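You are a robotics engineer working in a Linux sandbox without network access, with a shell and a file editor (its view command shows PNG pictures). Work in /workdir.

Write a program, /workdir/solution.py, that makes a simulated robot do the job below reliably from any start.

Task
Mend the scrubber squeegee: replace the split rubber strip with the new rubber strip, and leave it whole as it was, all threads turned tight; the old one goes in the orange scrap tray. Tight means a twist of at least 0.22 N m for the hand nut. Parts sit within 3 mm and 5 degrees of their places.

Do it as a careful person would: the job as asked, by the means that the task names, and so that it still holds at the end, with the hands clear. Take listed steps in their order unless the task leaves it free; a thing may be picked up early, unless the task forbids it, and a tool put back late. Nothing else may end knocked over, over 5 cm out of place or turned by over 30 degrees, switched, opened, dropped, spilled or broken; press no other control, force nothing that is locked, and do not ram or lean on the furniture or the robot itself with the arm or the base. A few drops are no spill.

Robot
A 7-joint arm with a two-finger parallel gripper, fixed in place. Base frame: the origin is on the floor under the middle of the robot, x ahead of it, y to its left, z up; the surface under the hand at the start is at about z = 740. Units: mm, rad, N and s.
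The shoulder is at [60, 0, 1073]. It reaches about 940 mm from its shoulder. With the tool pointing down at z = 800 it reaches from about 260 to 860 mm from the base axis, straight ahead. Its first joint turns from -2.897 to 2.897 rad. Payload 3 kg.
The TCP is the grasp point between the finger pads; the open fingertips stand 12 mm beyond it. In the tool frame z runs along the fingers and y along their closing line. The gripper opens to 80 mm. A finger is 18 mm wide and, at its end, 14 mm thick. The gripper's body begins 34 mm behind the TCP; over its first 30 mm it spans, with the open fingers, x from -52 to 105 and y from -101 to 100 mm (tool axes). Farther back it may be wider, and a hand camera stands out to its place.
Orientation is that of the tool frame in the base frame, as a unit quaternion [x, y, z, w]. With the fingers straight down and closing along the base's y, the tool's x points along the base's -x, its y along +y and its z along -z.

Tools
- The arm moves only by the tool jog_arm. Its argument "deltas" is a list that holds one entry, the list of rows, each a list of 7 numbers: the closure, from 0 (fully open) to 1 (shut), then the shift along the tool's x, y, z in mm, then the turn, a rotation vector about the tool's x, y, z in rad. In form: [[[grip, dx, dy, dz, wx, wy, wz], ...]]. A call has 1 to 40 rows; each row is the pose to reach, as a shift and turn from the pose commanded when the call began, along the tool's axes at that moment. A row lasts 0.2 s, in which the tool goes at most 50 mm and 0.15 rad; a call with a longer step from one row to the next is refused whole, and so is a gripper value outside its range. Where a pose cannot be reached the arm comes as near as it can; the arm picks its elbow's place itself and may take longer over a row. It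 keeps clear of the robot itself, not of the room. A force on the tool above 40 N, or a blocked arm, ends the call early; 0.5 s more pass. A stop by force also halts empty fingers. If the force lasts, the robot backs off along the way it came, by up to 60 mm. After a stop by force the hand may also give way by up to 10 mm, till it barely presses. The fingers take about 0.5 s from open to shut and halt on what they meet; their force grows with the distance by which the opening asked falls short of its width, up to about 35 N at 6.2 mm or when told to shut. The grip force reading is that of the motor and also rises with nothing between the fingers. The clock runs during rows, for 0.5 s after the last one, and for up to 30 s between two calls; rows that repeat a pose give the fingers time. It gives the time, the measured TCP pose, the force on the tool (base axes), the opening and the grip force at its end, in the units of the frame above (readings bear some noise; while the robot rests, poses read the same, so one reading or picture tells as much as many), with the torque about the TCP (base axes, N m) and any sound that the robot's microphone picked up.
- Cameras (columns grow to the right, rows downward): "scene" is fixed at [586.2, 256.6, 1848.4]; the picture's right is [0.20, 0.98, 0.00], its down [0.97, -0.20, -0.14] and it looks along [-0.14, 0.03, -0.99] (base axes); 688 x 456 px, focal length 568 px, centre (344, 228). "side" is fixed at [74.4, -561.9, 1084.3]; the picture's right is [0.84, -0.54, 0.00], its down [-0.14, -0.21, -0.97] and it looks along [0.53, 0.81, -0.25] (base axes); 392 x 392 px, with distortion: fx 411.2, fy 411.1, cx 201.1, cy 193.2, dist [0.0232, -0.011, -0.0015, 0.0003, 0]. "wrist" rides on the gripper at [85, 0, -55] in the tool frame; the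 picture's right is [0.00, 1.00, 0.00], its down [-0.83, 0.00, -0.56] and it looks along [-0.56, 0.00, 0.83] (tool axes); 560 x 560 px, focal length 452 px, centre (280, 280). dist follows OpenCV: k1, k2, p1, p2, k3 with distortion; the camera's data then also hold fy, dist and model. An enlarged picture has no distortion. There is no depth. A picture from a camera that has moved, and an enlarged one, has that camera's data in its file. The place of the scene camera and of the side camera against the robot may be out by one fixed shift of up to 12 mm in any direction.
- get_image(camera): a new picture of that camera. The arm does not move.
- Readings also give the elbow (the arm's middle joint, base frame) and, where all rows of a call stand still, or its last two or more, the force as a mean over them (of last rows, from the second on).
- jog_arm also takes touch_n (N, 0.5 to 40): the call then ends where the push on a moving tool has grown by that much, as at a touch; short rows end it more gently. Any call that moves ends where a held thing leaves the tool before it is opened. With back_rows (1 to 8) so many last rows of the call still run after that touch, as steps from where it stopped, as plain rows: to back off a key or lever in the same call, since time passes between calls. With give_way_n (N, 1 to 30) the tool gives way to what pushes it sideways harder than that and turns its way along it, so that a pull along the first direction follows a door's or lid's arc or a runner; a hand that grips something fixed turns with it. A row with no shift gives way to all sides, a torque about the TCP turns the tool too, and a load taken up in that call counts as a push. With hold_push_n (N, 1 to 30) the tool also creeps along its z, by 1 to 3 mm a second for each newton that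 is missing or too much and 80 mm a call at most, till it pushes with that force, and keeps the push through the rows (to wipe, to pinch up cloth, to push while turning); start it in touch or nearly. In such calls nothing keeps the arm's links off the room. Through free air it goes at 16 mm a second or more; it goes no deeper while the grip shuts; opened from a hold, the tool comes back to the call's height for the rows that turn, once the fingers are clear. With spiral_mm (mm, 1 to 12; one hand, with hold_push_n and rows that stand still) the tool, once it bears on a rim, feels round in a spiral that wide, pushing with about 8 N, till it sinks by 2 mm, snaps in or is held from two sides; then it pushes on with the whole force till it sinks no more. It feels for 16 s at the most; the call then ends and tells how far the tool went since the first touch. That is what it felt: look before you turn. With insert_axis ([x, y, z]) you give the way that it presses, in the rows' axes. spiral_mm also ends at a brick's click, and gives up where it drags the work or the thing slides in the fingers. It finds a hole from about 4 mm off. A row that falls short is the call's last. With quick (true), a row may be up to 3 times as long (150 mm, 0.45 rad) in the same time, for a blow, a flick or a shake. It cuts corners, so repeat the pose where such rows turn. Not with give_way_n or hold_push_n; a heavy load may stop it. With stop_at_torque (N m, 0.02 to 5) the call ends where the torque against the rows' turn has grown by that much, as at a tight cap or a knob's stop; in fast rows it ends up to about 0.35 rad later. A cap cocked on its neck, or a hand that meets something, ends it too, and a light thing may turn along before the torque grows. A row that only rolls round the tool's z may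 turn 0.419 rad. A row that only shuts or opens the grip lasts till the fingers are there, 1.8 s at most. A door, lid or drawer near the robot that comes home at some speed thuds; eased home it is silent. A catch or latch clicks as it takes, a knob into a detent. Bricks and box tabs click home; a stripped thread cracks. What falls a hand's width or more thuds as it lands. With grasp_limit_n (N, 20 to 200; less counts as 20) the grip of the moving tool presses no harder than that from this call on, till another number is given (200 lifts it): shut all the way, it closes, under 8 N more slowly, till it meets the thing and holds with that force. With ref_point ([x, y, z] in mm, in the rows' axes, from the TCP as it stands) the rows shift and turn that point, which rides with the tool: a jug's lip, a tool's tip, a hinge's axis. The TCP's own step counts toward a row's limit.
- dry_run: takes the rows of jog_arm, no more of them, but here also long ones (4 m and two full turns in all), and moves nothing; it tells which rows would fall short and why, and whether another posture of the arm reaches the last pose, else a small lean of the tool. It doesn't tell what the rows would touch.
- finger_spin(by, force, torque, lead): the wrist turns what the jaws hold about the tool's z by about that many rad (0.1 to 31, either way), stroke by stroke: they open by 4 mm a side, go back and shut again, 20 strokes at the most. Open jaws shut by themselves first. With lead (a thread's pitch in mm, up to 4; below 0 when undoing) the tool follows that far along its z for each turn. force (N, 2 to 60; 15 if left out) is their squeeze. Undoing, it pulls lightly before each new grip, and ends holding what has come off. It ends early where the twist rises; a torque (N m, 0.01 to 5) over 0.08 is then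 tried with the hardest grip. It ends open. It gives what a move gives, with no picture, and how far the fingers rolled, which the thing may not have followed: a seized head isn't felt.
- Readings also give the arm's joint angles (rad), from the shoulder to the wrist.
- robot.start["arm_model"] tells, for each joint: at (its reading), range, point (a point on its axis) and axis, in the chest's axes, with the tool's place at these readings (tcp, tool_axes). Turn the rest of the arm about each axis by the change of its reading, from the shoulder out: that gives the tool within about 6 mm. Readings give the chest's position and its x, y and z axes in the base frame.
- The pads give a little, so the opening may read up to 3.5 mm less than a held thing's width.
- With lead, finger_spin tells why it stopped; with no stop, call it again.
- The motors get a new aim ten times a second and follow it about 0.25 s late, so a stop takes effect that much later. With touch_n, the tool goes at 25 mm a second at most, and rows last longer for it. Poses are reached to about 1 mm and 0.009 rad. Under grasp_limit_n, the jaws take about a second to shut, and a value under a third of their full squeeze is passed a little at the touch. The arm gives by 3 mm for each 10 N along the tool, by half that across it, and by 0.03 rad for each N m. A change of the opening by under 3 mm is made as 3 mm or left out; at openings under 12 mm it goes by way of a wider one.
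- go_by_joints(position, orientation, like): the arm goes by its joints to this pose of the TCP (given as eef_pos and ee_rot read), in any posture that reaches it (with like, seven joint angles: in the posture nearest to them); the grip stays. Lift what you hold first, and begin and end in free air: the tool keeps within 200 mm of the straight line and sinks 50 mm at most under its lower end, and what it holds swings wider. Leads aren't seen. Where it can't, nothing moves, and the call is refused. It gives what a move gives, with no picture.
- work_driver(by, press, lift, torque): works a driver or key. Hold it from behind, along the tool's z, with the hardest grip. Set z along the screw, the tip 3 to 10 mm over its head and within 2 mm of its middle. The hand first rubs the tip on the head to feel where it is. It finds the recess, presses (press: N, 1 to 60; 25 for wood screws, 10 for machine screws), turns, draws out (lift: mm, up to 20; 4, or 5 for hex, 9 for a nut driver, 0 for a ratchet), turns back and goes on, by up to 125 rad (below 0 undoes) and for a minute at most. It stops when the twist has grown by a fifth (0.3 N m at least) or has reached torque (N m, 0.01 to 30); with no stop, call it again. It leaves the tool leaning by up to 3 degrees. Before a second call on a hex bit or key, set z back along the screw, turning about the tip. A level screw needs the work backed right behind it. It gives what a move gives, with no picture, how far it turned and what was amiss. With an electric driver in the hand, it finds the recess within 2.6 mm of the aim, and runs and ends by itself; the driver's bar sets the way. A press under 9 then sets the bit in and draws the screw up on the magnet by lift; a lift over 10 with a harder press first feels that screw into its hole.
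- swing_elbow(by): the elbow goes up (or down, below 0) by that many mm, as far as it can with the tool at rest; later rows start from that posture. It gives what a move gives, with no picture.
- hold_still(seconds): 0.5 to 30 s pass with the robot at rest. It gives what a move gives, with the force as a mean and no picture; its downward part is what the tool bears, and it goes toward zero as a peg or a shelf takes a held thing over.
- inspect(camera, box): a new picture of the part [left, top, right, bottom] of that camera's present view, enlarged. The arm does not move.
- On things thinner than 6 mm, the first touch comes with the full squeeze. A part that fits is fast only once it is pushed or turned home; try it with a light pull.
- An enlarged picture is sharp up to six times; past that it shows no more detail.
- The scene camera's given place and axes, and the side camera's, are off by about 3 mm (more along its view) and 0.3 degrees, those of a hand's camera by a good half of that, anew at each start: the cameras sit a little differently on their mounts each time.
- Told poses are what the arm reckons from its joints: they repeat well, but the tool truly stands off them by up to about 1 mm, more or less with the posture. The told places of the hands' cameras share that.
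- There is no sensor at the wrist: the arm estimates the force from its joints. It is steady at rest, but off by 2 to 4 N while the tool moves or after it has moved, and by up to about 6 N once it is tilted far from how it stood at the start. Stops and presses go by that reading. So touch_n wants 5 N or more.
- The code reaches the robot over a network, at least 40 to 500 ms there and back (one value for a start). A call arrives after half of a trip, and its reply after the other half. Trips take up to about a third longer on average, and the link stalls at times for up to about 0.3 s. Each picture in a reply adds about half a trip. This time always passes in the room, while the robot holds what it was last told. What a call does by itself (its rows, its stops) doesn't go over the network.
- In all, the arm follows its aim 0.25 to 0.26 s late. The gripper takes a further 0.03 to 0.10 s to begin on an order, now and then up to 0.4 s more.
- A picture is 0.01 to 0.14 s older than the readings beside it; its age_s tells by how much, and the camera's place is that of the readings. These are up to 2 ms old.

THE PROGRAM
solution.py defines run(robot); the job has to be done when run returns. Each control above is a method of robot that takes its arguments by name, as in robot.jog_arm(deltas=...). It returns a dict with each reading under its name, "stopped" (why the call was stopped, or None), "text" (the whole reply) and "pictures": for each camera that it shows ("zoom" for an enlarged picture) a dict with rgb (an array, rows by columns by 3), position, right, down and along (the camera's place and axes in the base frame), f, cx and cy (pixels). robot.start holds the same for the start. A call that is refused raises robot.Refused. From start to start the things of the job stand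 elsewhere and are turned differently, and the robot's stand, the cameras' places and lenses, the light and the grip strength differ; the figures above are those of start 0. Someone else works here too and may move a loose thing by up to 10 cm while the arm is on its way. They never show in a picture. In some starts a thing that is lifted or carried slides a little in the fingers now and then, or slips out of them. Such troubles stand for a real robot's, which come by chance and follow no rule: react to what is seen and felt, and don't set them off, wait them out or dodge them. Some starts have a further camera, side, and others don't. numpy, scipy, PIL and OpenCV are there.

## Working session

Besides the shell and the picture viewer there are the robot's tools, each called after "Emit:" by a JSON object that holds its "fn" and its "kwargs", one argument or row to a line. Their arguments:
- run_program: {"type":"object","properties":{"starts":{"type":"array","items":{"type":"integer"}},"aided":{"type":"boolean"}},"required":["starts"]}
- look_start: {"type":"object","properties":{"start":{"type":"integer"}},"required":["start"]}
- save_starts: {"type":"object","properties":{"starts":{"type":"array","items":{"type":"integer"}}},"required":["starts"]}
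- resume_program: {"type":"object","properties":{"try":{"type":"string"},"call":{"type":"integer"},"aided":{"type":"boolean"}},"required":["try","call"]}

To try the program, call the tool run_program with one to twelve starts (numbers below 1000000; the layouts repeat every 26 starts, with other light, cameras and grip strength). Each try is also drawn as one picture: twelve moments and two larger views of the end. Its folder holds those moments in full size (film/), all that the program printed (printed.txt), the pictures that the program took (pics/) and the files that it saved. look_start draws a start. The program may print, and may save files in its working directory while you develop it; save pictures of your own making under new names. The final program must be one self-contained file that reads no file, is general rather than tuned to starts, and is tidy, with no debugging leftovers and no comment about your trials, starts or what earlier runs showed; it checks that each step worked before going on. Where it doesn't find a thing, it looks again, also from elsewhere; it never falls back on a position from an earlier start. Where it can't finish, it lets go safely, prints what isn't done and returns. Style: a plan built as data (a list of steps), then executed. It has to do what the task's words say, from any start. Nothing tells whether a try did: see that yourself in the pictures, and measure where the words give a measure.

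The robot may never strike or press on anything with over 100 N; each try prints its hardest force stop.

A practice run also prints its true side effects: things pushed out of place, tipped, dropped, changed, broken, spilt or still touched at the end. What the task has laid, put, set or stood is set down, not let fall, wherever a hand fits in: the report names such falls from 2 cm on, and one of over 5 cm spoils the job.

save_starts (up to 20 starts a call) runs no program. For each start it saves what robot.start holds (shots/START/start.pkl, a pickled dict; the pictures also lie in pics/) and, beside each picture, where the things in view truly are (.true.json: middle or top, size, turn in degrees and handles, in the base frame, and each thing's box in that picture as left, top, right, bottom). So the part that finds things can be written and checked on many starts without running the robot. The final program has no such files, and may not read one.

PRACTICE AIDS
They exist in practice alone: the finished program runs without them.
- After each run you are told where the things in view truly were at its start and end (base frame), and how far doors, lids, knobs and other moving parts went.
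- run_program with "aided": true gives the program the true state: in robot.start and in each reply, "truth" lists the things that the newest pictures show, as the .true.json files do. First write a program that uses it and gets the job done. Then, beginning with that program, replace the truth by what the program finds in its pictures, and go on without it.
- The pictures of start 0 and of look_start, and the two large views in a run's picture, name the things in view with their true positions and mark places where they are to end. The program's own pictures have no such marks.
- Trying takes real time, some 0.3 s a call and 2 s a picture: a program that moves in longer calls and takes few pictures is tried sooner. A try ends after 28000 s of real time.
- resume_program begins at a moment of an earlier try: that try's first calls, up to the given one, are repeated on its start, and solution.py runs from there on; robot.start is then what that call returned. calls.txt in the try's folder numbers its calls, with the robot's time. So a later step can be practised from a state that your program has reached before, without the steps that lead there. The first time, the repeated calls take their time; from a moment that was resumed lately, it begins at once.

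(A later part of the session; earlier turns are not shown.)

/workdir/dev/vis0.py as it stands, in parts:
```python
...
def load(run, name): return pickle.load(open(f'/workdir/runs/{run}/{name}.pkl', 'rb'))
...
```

View /workdir/view/m.png

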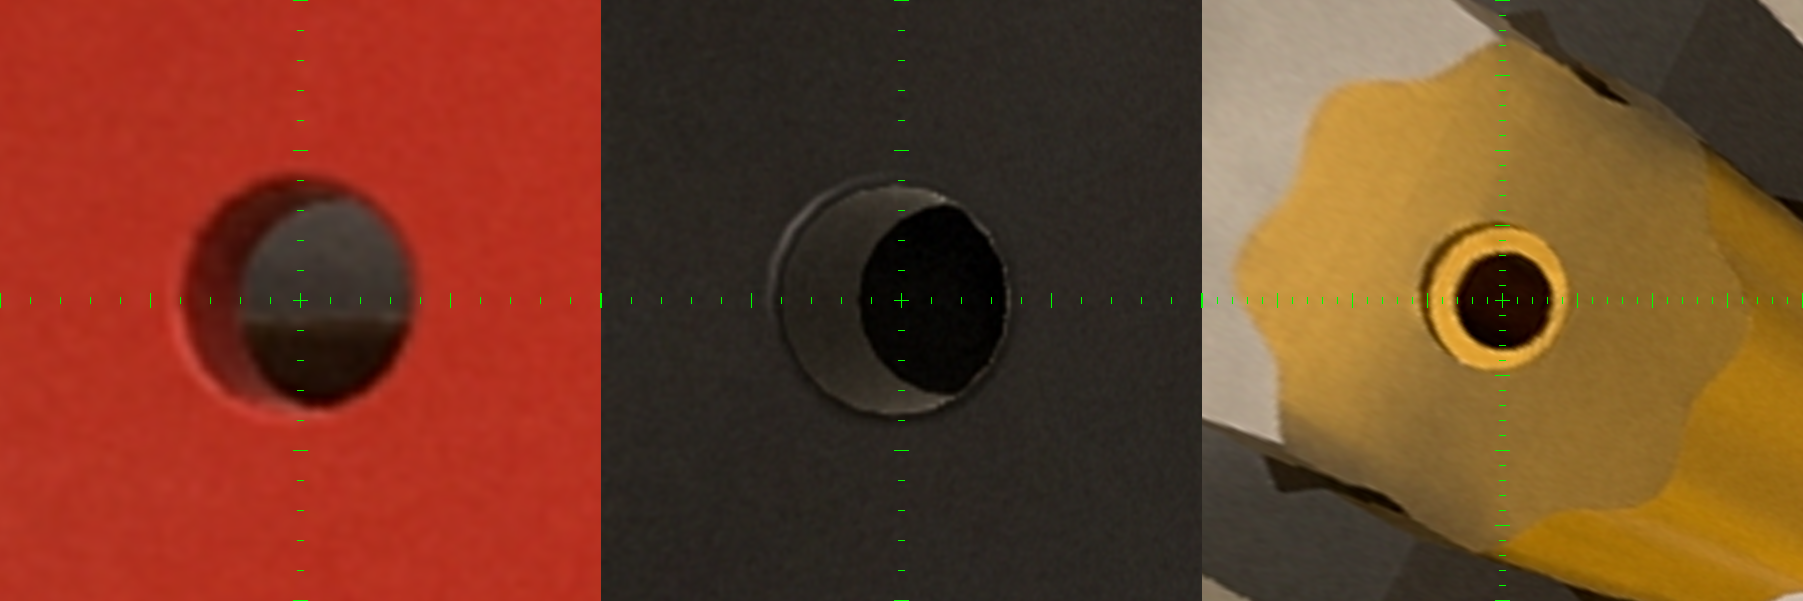

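```bash
cd /workdir; ls; ls dev runs; cat dev/base1.py; cat dev/exp6.py
```

```text
dev
pics
runs
shots
solution.py
start0
view
dev:
base0.py
base1.py
exp1.py
exp2.py
exp3.py
exp4.py
exp5.py
exp6.py
mont.py
t1.py
t2.py
t3.py
t4.py
t5.py
vis0.py

runs:
003_start0
004_start0
005_start0
006_start0
007_start0
008_start0
009_start0
import numpy as np, cv2, pickle, time
from scipy.spatial.transform import Rotation as Rot
np.set_printoptions(precision=2, suppress=True, linewidth=200)
Z = np.array([0, 0, 1.0])
SHOULDER = np.array([60.0, 0, 1073])
def down(psi, tilt=0.0):
    c, s = np.cos(psi), np.sin(psi)
    return np.array([[c, s, 0], [s, -c, 0], [0, 0, -1.0]]) @ Rot.from_rotvec([0, tilt, 0]).as_matrix()
def wrap(a): return (a + np.pi) % (2 * np.pi) - np.pi
def mid(p): return np.arctan2(p[1], p[0] - 60) + 1.25 * np.pi
def unwrap(psi, p): return mid(p) + wrap(psi - mid(p))
def axes(yaw): return np.array([np.cos(yaw), np.sin(yaw), 0]), np.array([-np.sin(yaw), np.cos(yaw), 0])

class Arm:
    def __init__(self, robot):
        self.robot = robot; self.r = robot.start; self.grip = 0.0; self.quiet = False; self.log = []
        self.ap, self.aR, self.want = self.p, self.R, self.psi
    @property
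    def p(self): return np.array(self.r['eef_pos'], float)
    @property
    def R(self): return Rot.from_quat(self.r['ee_rot']).as_matrix()
    @property
    def psi(self): return unwrap(np.arctan2(self.R[0, 1], -self.R[1, 1]), self.p)
    @property
    def tilt(self): return np.arctan2(self.R[2, 0], -self.R[2, 2])
    def call(self, name, **kw):
        r = getattr(self.robot, name)(**kw)
        if 'eef_pos' in r:
            self.r = r
            extra = {k: v for k, v in r.items() if k not in ('text','clock','eef_pos','ee_rot','contact_force','ft_torque','grip_width','grasp_force','joint angles','elbow',"joints allow a turn about the tool's z of",'chest position','chest axes','truth','pictures') and v is not None}
            if not self.quiet or extra:
                print('%.0f' % r['clock'], name, {k: v for k, v in kw.items() if k != 'deltas'} or '', self.p, 'psi %.2f tilt %.2f roll %.2f' % (np.degrees(self.psi), np.degrees(self.tilt), np.degrees(self.R[2,1])), 'F', r['contact_force'], 'T', r['ft_torque'], 'w', r['grip_width'], r['grasp_force'], 'q37', r['joint angles'][2], r['joint angles'][6], extra or '')
        return r
    def jog(self, rows, free=False, **kw):
        r = self.call('jog_arm', deltas=[[list(map(float, r)) for r in rows]], **kw)
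        self.ap = self.ap + self.aR @ np.array(rows[-1][1:4], float); self.aR = self.aR @ Rot.from_rotvec(np.array(rows[-1][4:], float)).as_matrix()
        e = self.p - self.ap; w = Rot.from_matrix(self.R @ self.aR.T).as_rotvec()
        if r['stopped'] or free: print('       aim err', e, np.degrees(w)) if (r['stopped'] or np.abs(e).max() > 1.0 or np.abs(w).max() > 0.009) else None
        if r['stopped'] or 'hold_push_n' in kw or 'give_way_n' in kw: self.ap, self.aR = self.p, self.R
        elif free:
            self.ap = self.ap + e * np.where(np.abs(e) > 1.1, 1, 0.25)
            self.aR = Rot.from_rotvec(w * np.where(np.abs(w) > 0.009, 1, 0.25)).as_matrix() @ self.aR
        return r
    def move(self, p, psi=None, tilt=0.0, step=40, rstep=0.12, grip=None, free=True, **kw):
        if grip is not None: self.grip = grip
        p = np.array(p, float); p0, R0, psi0, t0 = self.ap, self.aR, self.psi, self.tilt
        psi = self.want if psi is None else psi
        self.want = psi = unwrap(psi, p)
        n = int(min(40, max(1, np.ceil(np.linalg.norm(p - p0) / step), np.ceil(np.hypot(psi - psi0, tilt - t0) / rstep))))
        rows = []
        for k in np.arange(1, n + 1) / n:
            rows.append([self.grip, *(R0.T @ (p - p0) * k), *Rot.from_matrix(R0.T @ down(psi0 + k * (psi - psi0), t0 + k * (tilt - t0))).as_rotvec()])
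        r = self.jog(rows, free=free, **kw)
        if any(k.startswith('out of reach') for k in r): raise RuntimeError('reach')
        return r
    def width(self, w, n=1, **kw):
        self.grip = 1 - w / 80
        return self.jog([[self.grip, 0, 0, 0, 0, 0, 0]] * n, **kw)
    def pic(self, name, *names, camera='wrist', box=None):
        r = self.call('get_image', camera=camera) if box is None else self.call('inspect', camera=camera, box=box)
        if names: tell(r, *names)
        p = list(r['pictures'].values())[0]
        pickle.dump(dict(pic=p, p=self.p, R=self.R, truth=r.get('truth'), w=self.r['grip_width']), open(name + '.pkl', 'wb'))
        cv2.imwrite('my_' + name + '.png', p['rgb'][:, :, ::-1])
        return r

def thing(r, name): return [t for t in r['truth'] if t['name'] == name]
def tell(r, *names):
    for t in r['truth']:
        if any(n in t['name'] for n in names): print('      T', t['name'], t.get('centre', t.get('top')), t['yaw'], t.get('tilt'), t.get('foot_top_z'))
def run(robot):
    a = Arm(robot)
    c = np.array([519., 232.6, 0]); yaw = np.radians(-86); u, v = axes(yaw)
    def at(du, dv, z): return c + du * u + dv * v + z * Z
    a.move(at(0, 0, 950), yaw)
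    for k, s in enumerate((100, -100)):
        for j, (dp, back, z) in enumerate([(0, 45, 850), (-np.pi / 2, 45, 850), (np.pi / 2 - .4, 45, 850), (0, 0, 830), (0, 55, 900)]):
            psi = yaw + dp
            a.move(at(s, 0, z) - back * axes(psi)[0], psi); a.pic(f'nut{k}_{j}')
        m = mid(at(s, 0, 0))
        a.move(at(s, 0, 830), m - np.pi / 2, grip=1 - 50 / 80); a.move(at(s, 0, 805), step=10); a.pic(f'nut{k}_at')
        a.quiet = True
        g0 = 1 - 46 / 80
        for i in range(14):
            if i == 0:
                a.width(0); a.quiet = False
                for j in range(8): a.jog([[1, 0, 0, 0, 0, 0, -0.02]])
                a.quiet = True
                a.jog([[1, 0, 0, 0, 0, 0, -(np.pi - .16) * j / 8] for j in range(1, 9)])
            else:
                a.jog([[g0, 0, 0, 0, 0, 0, 0], [g0, 0, 0, -0.5, 0, 0, 0]] + [[g0, 0, 0, -0.5, 0, 0, np.pi * j / 8] for j in range(1, 9)] + [[g0, 0, 0, -0.5, 0, 0, np.pi], [1, 0, 0, -0.5, 0, 0, np.pi]] + [[1, 0, 0, -0.5, 0, 0, np.pi * (8 - j) / 8] for j in range(1, 9)])
        a.quiet = False; a.grip = 1
        a.want = a.psi
        a.move(a.ap + 20 * Z, step=2, touch_n=8); a.pic(f'nut{k}_up', 'nut', 'scrubber')
        a.move(at(s, 0, 850), yaw - np.pi / 2); a.pic(f'nut{k}_held')
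        a.move(at(0.6 * s, -85, 850)); a.move(at(0.6 * s, -85, 765))
        a.move(at(0.6 * s, -85, 745), step=2, touch_n=6)
        a.move(a.p + 0.5 * Z); a.width(50); a.pic(f'nut{k}_down', 'nut')
        a.move(at(0.6 * s, -125, 830)); a.pic(f'nut{k}_parked', 'nut')
        a.move(a.p + 60 * Z)
    for k, s in enumerate((100, -100)):
        a.move(at(s - 60, 0, 830), yaw); a.pic(f'barstud{k}_0')
        a.move(at(s - 30, 0, 830), yaw); a.pic(f'barstud{k}_1')
    a.move(at(30, 0, 830), yaw, grip=1 - 44 / 80)
    a.move(at(30, 0, 800)); a.move(at(30, 0, 785), step=2, touch_n=6)
    a.move(a.p + 1.5 * Z); a.pic('bar_open')
    a.width(0); a.pic('bar_grip', 'bar', 'scrubber')
    a.move(a.ap + 30 * Z, step=3, touch_n=10); a.pic('bar_up', 'bar', 'scrubber', 'split')
    a.move(a.ap + 30 * v); a.pic('bar_side', 'bar')
    a.move(at(30, -150, 830)); a.move(at(30, -150, 765)); a.move(at(30, -150, 745), step=2, touch_n=6)
    a.move(a.p + 0.5 * Z); a.width(44); a.pic('bar_down', 'bar')
    a.move(at(30, -150, 850)); a.pic('bar_parked', 'bar')
    a.move(at(40, -8, 830), grip=1 - 64 / 80); a.pic('old_0')
    a.move(at(0, -8, 787)); a.pic('old_open')
    a.width(0); a.pic('old_grip', 'split', 'scrubber')
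    a.move(a.ap + 35 * Z, step=3, touch_n=10); a.pic('old_up', 'split', 'scrubber')
    t = np.array([524., -58, 0])
    a.move(a.ap + 30 * Z); a.pic('scene_a', camera='scene')
    a.move(t + 850 * Z, np.radians(-186)); a.pic('old_tray', 'split')
    a.move(t + 800 * Z); a.pic('old_tray2', 'split')
    a.move(t + 770 * Z); a.move(t + 745 * Z, step=2, touch_n=6)
    a.width(56); a.pic('old_down', 'split')
    a.move(t + 900 * Z); a.pic('old_in', 'split', 'tray')
    for k, s in enumerate((100, -100)):
        a.move(at(s - 60, 0, 830), yaw); a.pic(f'stud{k}_0', 'scrubber')
        a.move(at(s - 30, 0, 830), yaw); a.pic(f'stud{k}_1')
        a.move(at(s - 70, 0, 825), yaw); a.pic(f'stud{k}_2', box=[180, 0, 380, 200])
    a.move(at(0, 0, 920), yaw); a.pic('bare')
```

```bash
cd /workdir; cat dev/vis0.py; cat dev/t2.py; cat dev/mont.py; tail -30 runs/009_start0/calls.txt
```

```text
import numpy as np, cv2, pickle
from scipy.spatial.transform import Rotation as Rot
from scipy.optimize import least_squares
np.set_printoptions(precision=2, suppress=True, linewidth=200)
Z = np.array([0, 0, 1.0])
def axes(yaw): return np.array([np.cos(yaw), np.sin(yaw), 0]), np.array([-np.sin(yaw), np.cos(yaw), 0])
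class View:
    def __init__(self, pic, mount=np.zeros(6)):
        self.pic = pic
        self.rgb = pic['rgb'].astype(np.float32)
        R = Rot.from_matrix(np.column_stack([pic['right'], pic['down'], pic['along']])).as_matrix()
        self.p = np.array(pic['position']) + R @ mount[:3]
        self.R = R @ Rot.from_rotvec(mount[3:]).as_matrix()
        self.f, self.c = pic['f'], np.array([pic['cx'] - 0.5, pic['cy'] - 0.5])
    def project(self, P):
        q = (np.asarray(P) - self.p) @ self.R
        return self.c + self.f * q[..., :2] / q[..., 2:]
    def on_plane(self, px, z):
        px = np.asarray(px, float)
        d = np.concatenate([(px - self.c) / self.f, np.ones(px.shape[:-1] + (1,))], -1) @ self.R.T
        return self.p + d * (z - self.p[2]) / d[..., 2:]
    def rectify(self, c, yaw, hu, hv, res):
        u, v = axes(yaw)
        a, b = np.meshgrid(np.arange(-hu, hu + res / 2, res), np.arange(hv, -hv - res / 2, -res))
        px = self.project(c + a[..., None] * u + b[..., None] * v).astype(np.float32)
        return cv2.remap(self.rgb, px[..., 0], px[..., 1], cv2.INTER_CUBIC)
def load(run, name): return pickle.load(open(f'/workdir/runs/{run}/{name}.pkl', 'rb'))
def grid(im, step):
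    im = np.clip(im * 1.5, 0, 255).astype(np.uint8)[:, :, ::-1].copy(); h, w = im.shape[:2]
    for k in range(-40, 41):
        x = int(w // 2 + k * step); y = int(h // 2 + k * step); L = 14 if k % 5 == 0 else 6
        cv2.line(im, (x, h // 2 - L // 2), (x, h // 2 + L // 2), (0, 255, 0), 1); cv2.line(im, (w // 2 - L // 2, y), (w // 2 + L // 2, y), (0, 255, 0), 1)
    return im

def sample(im, px):
    shape = px.shape[:-1]
    px = px.reshape(-1, shape[-1], 2).astype(np.float32)
    return cv2.remap(im, px[..., 0], px[..., 1], cv2.INTER_LINEAR).reshape(shape + im.shape[2:])

def arc(centre, radius, n=40, start=0.0, span=2 * np.pi):
    a = start + span * (np.arange(n) + 0.5) / n
    out = np.stack([np.cos(a), np.sin(a), 0 * a], 1)
    return centre + radius * out, np.cross(Z, out)

def match(view, parts, reach):
    pts, tangents = (np.vstack(x) for x in zip(*parts))
    along = view.project(pts + 0.01 * tangents) - view.project(pts)
    normal = along[:, ::-1] * [1, -1] / np.linalg.norm(along, axis=1, keepdims=True)
    scale = view.f / np.linalg.norm(pts.mean(0) - view.p)
    shift = np.zeros(3)
    for step, n in ((0.3, int(reach / 0.3)), (0.04, 10)):
        soft = cv2.GaussianBlur(np.sqrt(view.rgb), (0, 0), max(0.8, 0.7 * step * scale))
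        g = step * np.arange(-n, n + 1)
        shifts = shift + np.stack([*np.meshgrid(g, g), np.zeros((len(g), len(g)))], -1).reshape(-1, 3)
        px = view.project(pts + shifts[:, None])
        gx, gy = (sample(cv2.Scharr(soft, -1, *d, scale=1 / 32), px) for d in ((1, 0), (0, 1)))
        across = np.linalg.norm(gx * normal[:, :1] + gy * normal[:, 1:], axis=-1)
        lengthwise = np.linalg.norm(gx * normal[:, 1:] - gy * normal[:, :1], axis=-1)
        score = np.sqrt(np.maximum(across - lengthwise, 0)).mean(1)
        shift = shifts[score.argmax()]
        if step > 0.1: contrast = score.max() / np.median(score)
    return shift, score.max(), contrast

def nut_top(view, guess, reach=6):
    shift, score, con = match(view, [arc(guess, 4.75), arc(guess, 3.3)], reach)
    return guess + shift, score, con

def stud_top(view, guess, reach=6, length=10):
    away = guess - view.p; a = np.arctan2(away[1], away[0]); u, v = axes(a)
    parts = [arc(guess, 2.0, 20), arc(guess - Z, 3.0, 30, a - np.pi / 2, np.pi)]
    hs = np.linspace(1.5, length, 10)[:, None]
    for s in (-3, 3): parts.append((guess + s * v - hs * Z, np.tile(Z, (10, 1))))
    shift, score, con = match(view, parts, reach)
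    return guess + shift, score, con

from collections import namedtuple
from scipy.ndimage import gaussian_filter1d
Shape = namedtuple('Shape', 'front back thick hole')
BAR = Shape(-12.0, 12.0, 10.0, 3.8)
STRIP = Shape(-30.0, 15.0, 5.0, 3.6)

def frame(yaw, pitch=0.0):
    return Rot.from_euler('ZY', [yaw, pitch]).as_matrix()

def edge_points(view, shape, origin, R, stations, slack):
    """Pixels of the first clear edge met on each side when going outward from the part's middle."""
    middle, half = (shape.front + shape.back) / 2, (shape.back - shape.front) / 2
    t = np.arange(max(2.0, half - slack), half + slack, 0.1)
    soft = cv2.GaussianBlur(np.sqrt(view.rgb), (0, 0), 0.8)
    found = []
    for side in (-1, 1):
        P = origin + stations[:, None, None] * R[:, 0] + (middle + side * t)[None, :, None] * R[:, 1]
        px = view.project(P)
        seen = ((px > 2) & (px < np.array(view.rgb.shape[1::-1]) - 3)).all((1, 2))
        g = np.linalg.norm(gaussian_filter1d(sample(soft, px), 1.5, axis=1, order=1), axis=-1)
        for i in np.flatnonzero(seen):
            peaks = np.flatnonzero((g[i, 1:-1] >= g[i, :-2]) & (g[i, 1:-1] > g[i, 2:]) & (g[i, 1:-1] > 0.35 * g[i].max())) + 1
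            if len(peaks) and g[i].max() > 0.04:
                found.append((side, *px[i, peaks[0]]))
    return np.array(found).reshape(-1, 3)

def fit_flat(view, shape, origin, yaw, stations, slack=7.0, free=True, reach=8):
    pitch = 0.0
    for it in range(2):
        R = frame(yaw, pitch)
        st = stations[np.abs(np.abs(stations) - 100) > 7]
        E = edge_points(view, shape, origin, R, st, slack if it == 0 else 2.5)
        rays = view.on_plane(E[:, 1:], 0.0) - view.p
        want = np.where(E[:, 0] < 0, shape.front, shape.back)
        def pose(x): return origin + x[0] * R[:, 1] + x[2] * Z, frame(yaw + x[1] / 100, pitch + x[3] / 100)
        def res(x):
            o, Rx = pose(x); c = (view.p - o) @ Rx; d = rays @ Rx
            depth = np.where((c[1] - want) * E[:, 0] > 0, -shape.thick, 0)
            return np.r_[c[1] + d[:, 1] * (depth - c[2]) / d[:, 2] - want, x[2:] * (0.01 if free else 10)]
        x = least_squares(res, np.zeros(4), loss='soft_l1', f_scale=0.2).x
        x = least_squares(res, x, loss='cauchy', f_scale=0.1).x
        r = res(x)[:-2]; good = np.abs(r) < 0.3
        origin, yaw, pitch = pose(x)[0], yaw + x[1] / 100, pitch + x[3] / 100
    R = frame(yaw, pitch)
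    h = origin + 100 * R[:, 0]
    away = h - view.p; a = np.arctan2(away[1], away[0])
    shift, score, con = match(view, [arc(h, shape.hole), arc(h - shape.thick * Z, shape.hole, 12, a - 1, 2)], reach)
    return origin + (shift @ R[:, 0]) * R[:, 0], yaw, pitch, (good[E[:, 0] < 0].sum(), good[E[:, 0] > 0].sum(), len(st)), r[good].std(), shift @ R[:, 1], score, con
from vis0 import *
import time
r='009_start0'; yaw=np.radians(-86); u,v=axes(yaw); c=np.array([519,232.6,0])
obs=[]
for k,s in enumerate((100,-100)):
    for j in [0,1,2,3,4,'at']:
        d=load(r,f'nut{k}_{j}'); V=View(d['pic']); t=time.time()
        P,sc,con=nut_top(V,c+s*u+808*Z)
        obs.append((k,d['pic'],V.project(P)))
        print(k,j,P,'%.2f %.1f'%(sc,con),V.project(P),'%.2f s'%(time.time()-t))
def res(x,show=False):
    out=[]
    for k,pic,px in obs:
        V=View(pic,x[:6]*[1,1,1,.001,.001,.001]); P=x[6+3*k:9+3*k]
        e=(V.on_plane(px,P[2])-P)[:2]; out+=list(e/0.15)
        if show: print(k,e)
    return np.r_[out,x[:3]/2,x[3:6]/3,(x[8]-808)/1,(x[11]-808)/1]
x0=np.r_[np.zeros(6),c+100*u+808*Z,c-100*u+808*Z]
s=least_squares(res,x0); res(s.x,True); print(s.x); print(np.sqrt(np.diag(np.linalg.inv(s.jac.T@s.jac)))); print(np.linalg.norm(s.x[6:9]-s.x[9:12]))
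m=s.x[:6]*[1,1,1,.001,.001,.001]
for k,sg in enumerate((100,-100)):
    for n in [f'nut{k}_held',f'barstud{k}_0',f'barstud{k}_1',f'stud{k}_0',f'stud{k}_1',f'stud{k}_2']+(['bar_open','bar_side'] if k==0 else ['bare','stud0_1']):
        V=View(load(r,n)['pic'],m); g=c+sg*u+(s.x[8+3*k]-6)*Z
        P,sc,con=stud_top(V,g+[2,-3,0]); print(n,P,'%.2f %.1f'%(sc,con),V.project(P))
import sys, cv2, numpy as np, os
def mont(files, out, cols=3, size=560):
    ims=[]
    for f in files:
        im=cv2.imread(f) if isinstance(f,str) else f
        s=size/max(im.shape[:2]); im=cv2.resize(im,None,fx=s,fy=s,interpolation=cv2.INTER_AREA if s<1 else cv2.INTER_CUBIC)
        c=np.zeros((size,size,3),np.uint8); c[:im.shape[0],:im.shape[1]]=im[:size,:size]
        if isinstance(f,str): cv2.putText(c,os.path.basename(f)[:-4],(4,16),0,0.5,(0,255,0),1)
        ims.append(c)
    cols=min(cols,len(ims))
    while len(ims)%cols: ims.append(ims[0]*0)
    cv2.imwrite(out,np.vstack([np.hstack(ims[i:i+cols]) for i in range(0,len(ims),cols)]))
if __name__=='__main__':
    mont(sys.argv[3:],'/workdir/view/m.png',int(sys.argv[1]),int(sys.argv[2]))
131 311.4 s jog_arm
132 311.7 s get_image
133 315.1 s jog_arm
134 315.5 s get_image
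135 316.7 s jog_arm
136 317.1 s get_image
137 321.1 s jog_arm
138 321.4 s get_image
139 323.1 s jog_arm
140 323.5 s get_image
141 324.7 s jog_arm
142 327.5 s jog_arm
143 328.7 s jog_arm
144 329.3 s get_image
145 331.2 s jog_arm
146 331.5 s get_image
147 335.5 s jog_arm
148 335.9 s get_image
149 337.2 s jog_arm
150 337.6 s get_image
151 339.0 s jog_arm
152 339.4 s inspect
153 342.2 s jog_arm
154 342.5 s get_image
155 343.8 s jog_arm
156 344.1 s get_image
157 345.7 s jog_arm
158 346.0 s inspect
159 348.8 s jog_arm
160 349.2 s get_image
```

View /workdir/start0/pics/000_scene.png

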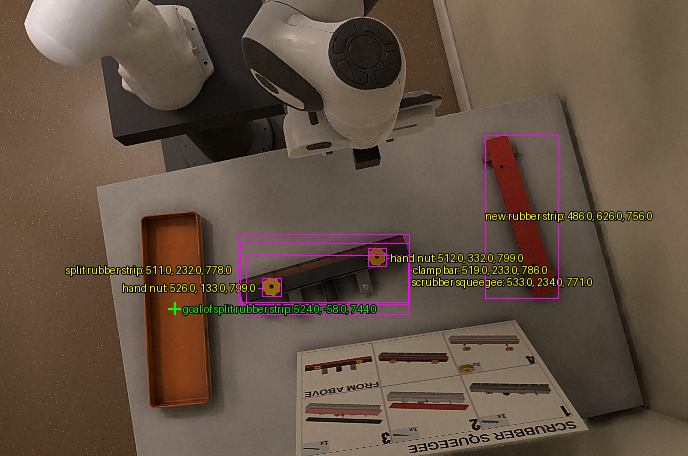

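```bash
cd /workdir; python3 dev/mont.py 4 420 runs/009_start0/my_{nut0_0,nut0_at,nut0_held,nut0_parked,bar_open,bar_up,bar_parked,old_0,old_up,old_tray,stud0_0,bare}.png; python3 -c "
import json
for t in json.load(open('shots/0/pics/000_scene.true.json')): print(t)
" 2>&1 | head -30; ls shots/0/pics; tail -25 runs/009_start0/printed.txt
```

```text
time_s
things
000_scene.json
000_scene.png
000_scene.true.json
000_side.json
000_side.png
000_side.true.json
000_wrist.json
000_wrist.png
000_wrist.true.json
      T split rubber strip [511.0, 233.0, 813.0] -86.0 1 [811.0, 816.0]
317 jog_arm  [511.1 232.  852.1] psi 273.97 tilt 0.01 roll -0.16 F [-1.5, -0.1, -0.4] T [0.08, -0.3, 0.03] w 44.3 34.7 q37 0.065 -1.138 
321 jog_arm  [524.4 -57.8 849.3] psi 174.15 tilt 0.35 roll 0.10 F [-0.3, 0.6, -0.9] T [-0.16, -0.05, -0.03] w 44.3 35.2 q37 -0.319 -0.129 
      T split rubber strip [525.0, -58.0, 842.0] 174.0 1 [839.0, 845.0]
323 jog_arm  [524.2 -58.2 799.3] psi 173.93 tilt 0.12 roll 0.11 F [-1.2, -1.5, 0.4] T [0.02, -0.15, 0.04] w 44.3 35.2 q37 -0.283 -0.234 
      T split rubber strip [525.0, -58.0, 792.0] 174.0 1 [789.0, 794.0]
325 jog_arm  [523.8 -57.5 770. ] psi 173.81 tilt 0.01 roll 0.11 F [-1.2, 0.3, -1.3] T [-0.11, -0.03, -0.12] w 44.3 35.3 q37 -0.222 -0.274 
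328 jog_arm {'touch_n': 6} [524.  -58.1 756.2] psi 173.81 tilt 0.11 roll -0.01 F [-1.7, -0.1, 0.6] T [0.02, -0.07, -0.03] w 44.3 35.4 q37 -0.194 -0.291 {'stopped': "stopped in row 10: the force on the tool changed by as much as was asked; the commanded pose now lies on the row's line, as far along as the tool got", 'stopped in row 10': "the force on the tool changed by as much as was asked; the commanded pose now lies on the row's line, as far along as the tool got"}
       aim err [ 0.  -0.1 11.2] [ 0.01  0.11 -0.19]
329 jog_arm  [524.  -58.1 756.2] psi 173.81 tilt 0.11 roll -0.01 F [-1.6, -0.2, 0.5] T [0.02, -0.15, -0.09] w 56.4 0.1 q37 -0.195 -0.29 {'mean force': [-1.47, -0.15, 0.6]}
      T split rubber strip [525.0, -57.0, 746.0] 174.0 0 [744.0, 749.0]
331 jog_arm  [523.  -58.1 900. ] psi 174.16 tilt 0.00 roll 0.00 F [-1.0, -0.8, -0.5] T [0.17, -0.1, -0.04] w 56.4 0.2 q37 -0.408 -0.054 
      T split rubber strip [525.0, -57.0, 746.0] 174.0 0 [744.0, 749.0]
      T orange scrap tray [524.0, -56.0, 744.0] -96.0 None None
      T scrap tray [524.0, -56.0, 755.0] -96.0 0 [740.0, 770.0]
336 jog_arm  [521.3 192.4 829.5] psi 274.13 tilt -0.01 roll 0.16 F [-1.1, -1.2, 0.7] T [0.08, -0.21, 0.0] w 56.4 0.2 q37 0.012 -1.241 
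      T scrubber squeegee [533.0, 234.0, 771.0] -86.0 0 [740.0, 802.0]
337 jog_arm  [523.5 162.8 829.4] psi 273.97 tilt -0.16 roll -0.01 F [-0.8, 0.7, -0.5] T [-0.07, -0.05, 0.07] w 56.4 0.1 q37 0.007 -1.307 
339 jog_arm  [520.5 203.4 824.2] psi 273.97 tilt -0.01 roll 0.16 F [0.0, -1.2, 0.5] T [0.23, -0.19, -0.01] w 56.4 0.1 q37 -0.012 -1.232 
342 jog_arm  [507.8 391.4 829.4] psi 273.97 tilt 0.17 roll -0.32 F [-0.9, 0.3, -0.3] T [-0.01, -0.16, -0.01] w 56.4 0.0 q37 0.052 -0.883 
      T scrubber squeegee [533.0, 234.0, 771.0] -86.0 0 [740.0, 802.0]
344 jog_arm  [508.9 361.6 829.9] psi 273.97 tilt 0.01 roll -0.32 F [-1.9, 0.1, -0.1] T [0.19, -0.31, -0.14] w 56.4 0.1 q37 0.051 -0.927 
       aim err [-1.03 -0.68 -0.1 ] [ 0.01 -0.32 -0.03]
346 jog_arm  [507.  402.2 824.6] psi 274.13 tilt 0.09 roll -0.24 F [-1.9, -0.9, -0.4] T [-0.02, -0.39, 0.06] w 56.4 0.0 q37 0.031 -0.885 
349 jog_arm  [519.5 233.2 919.9] psi 274.13 tilt 0.09 roll -0.24 F [-1.1, -0.5, 0.1] T [0.08, -0.24, 0.1] w 56.4 0.0 q37 -0.009 -1.169 
```

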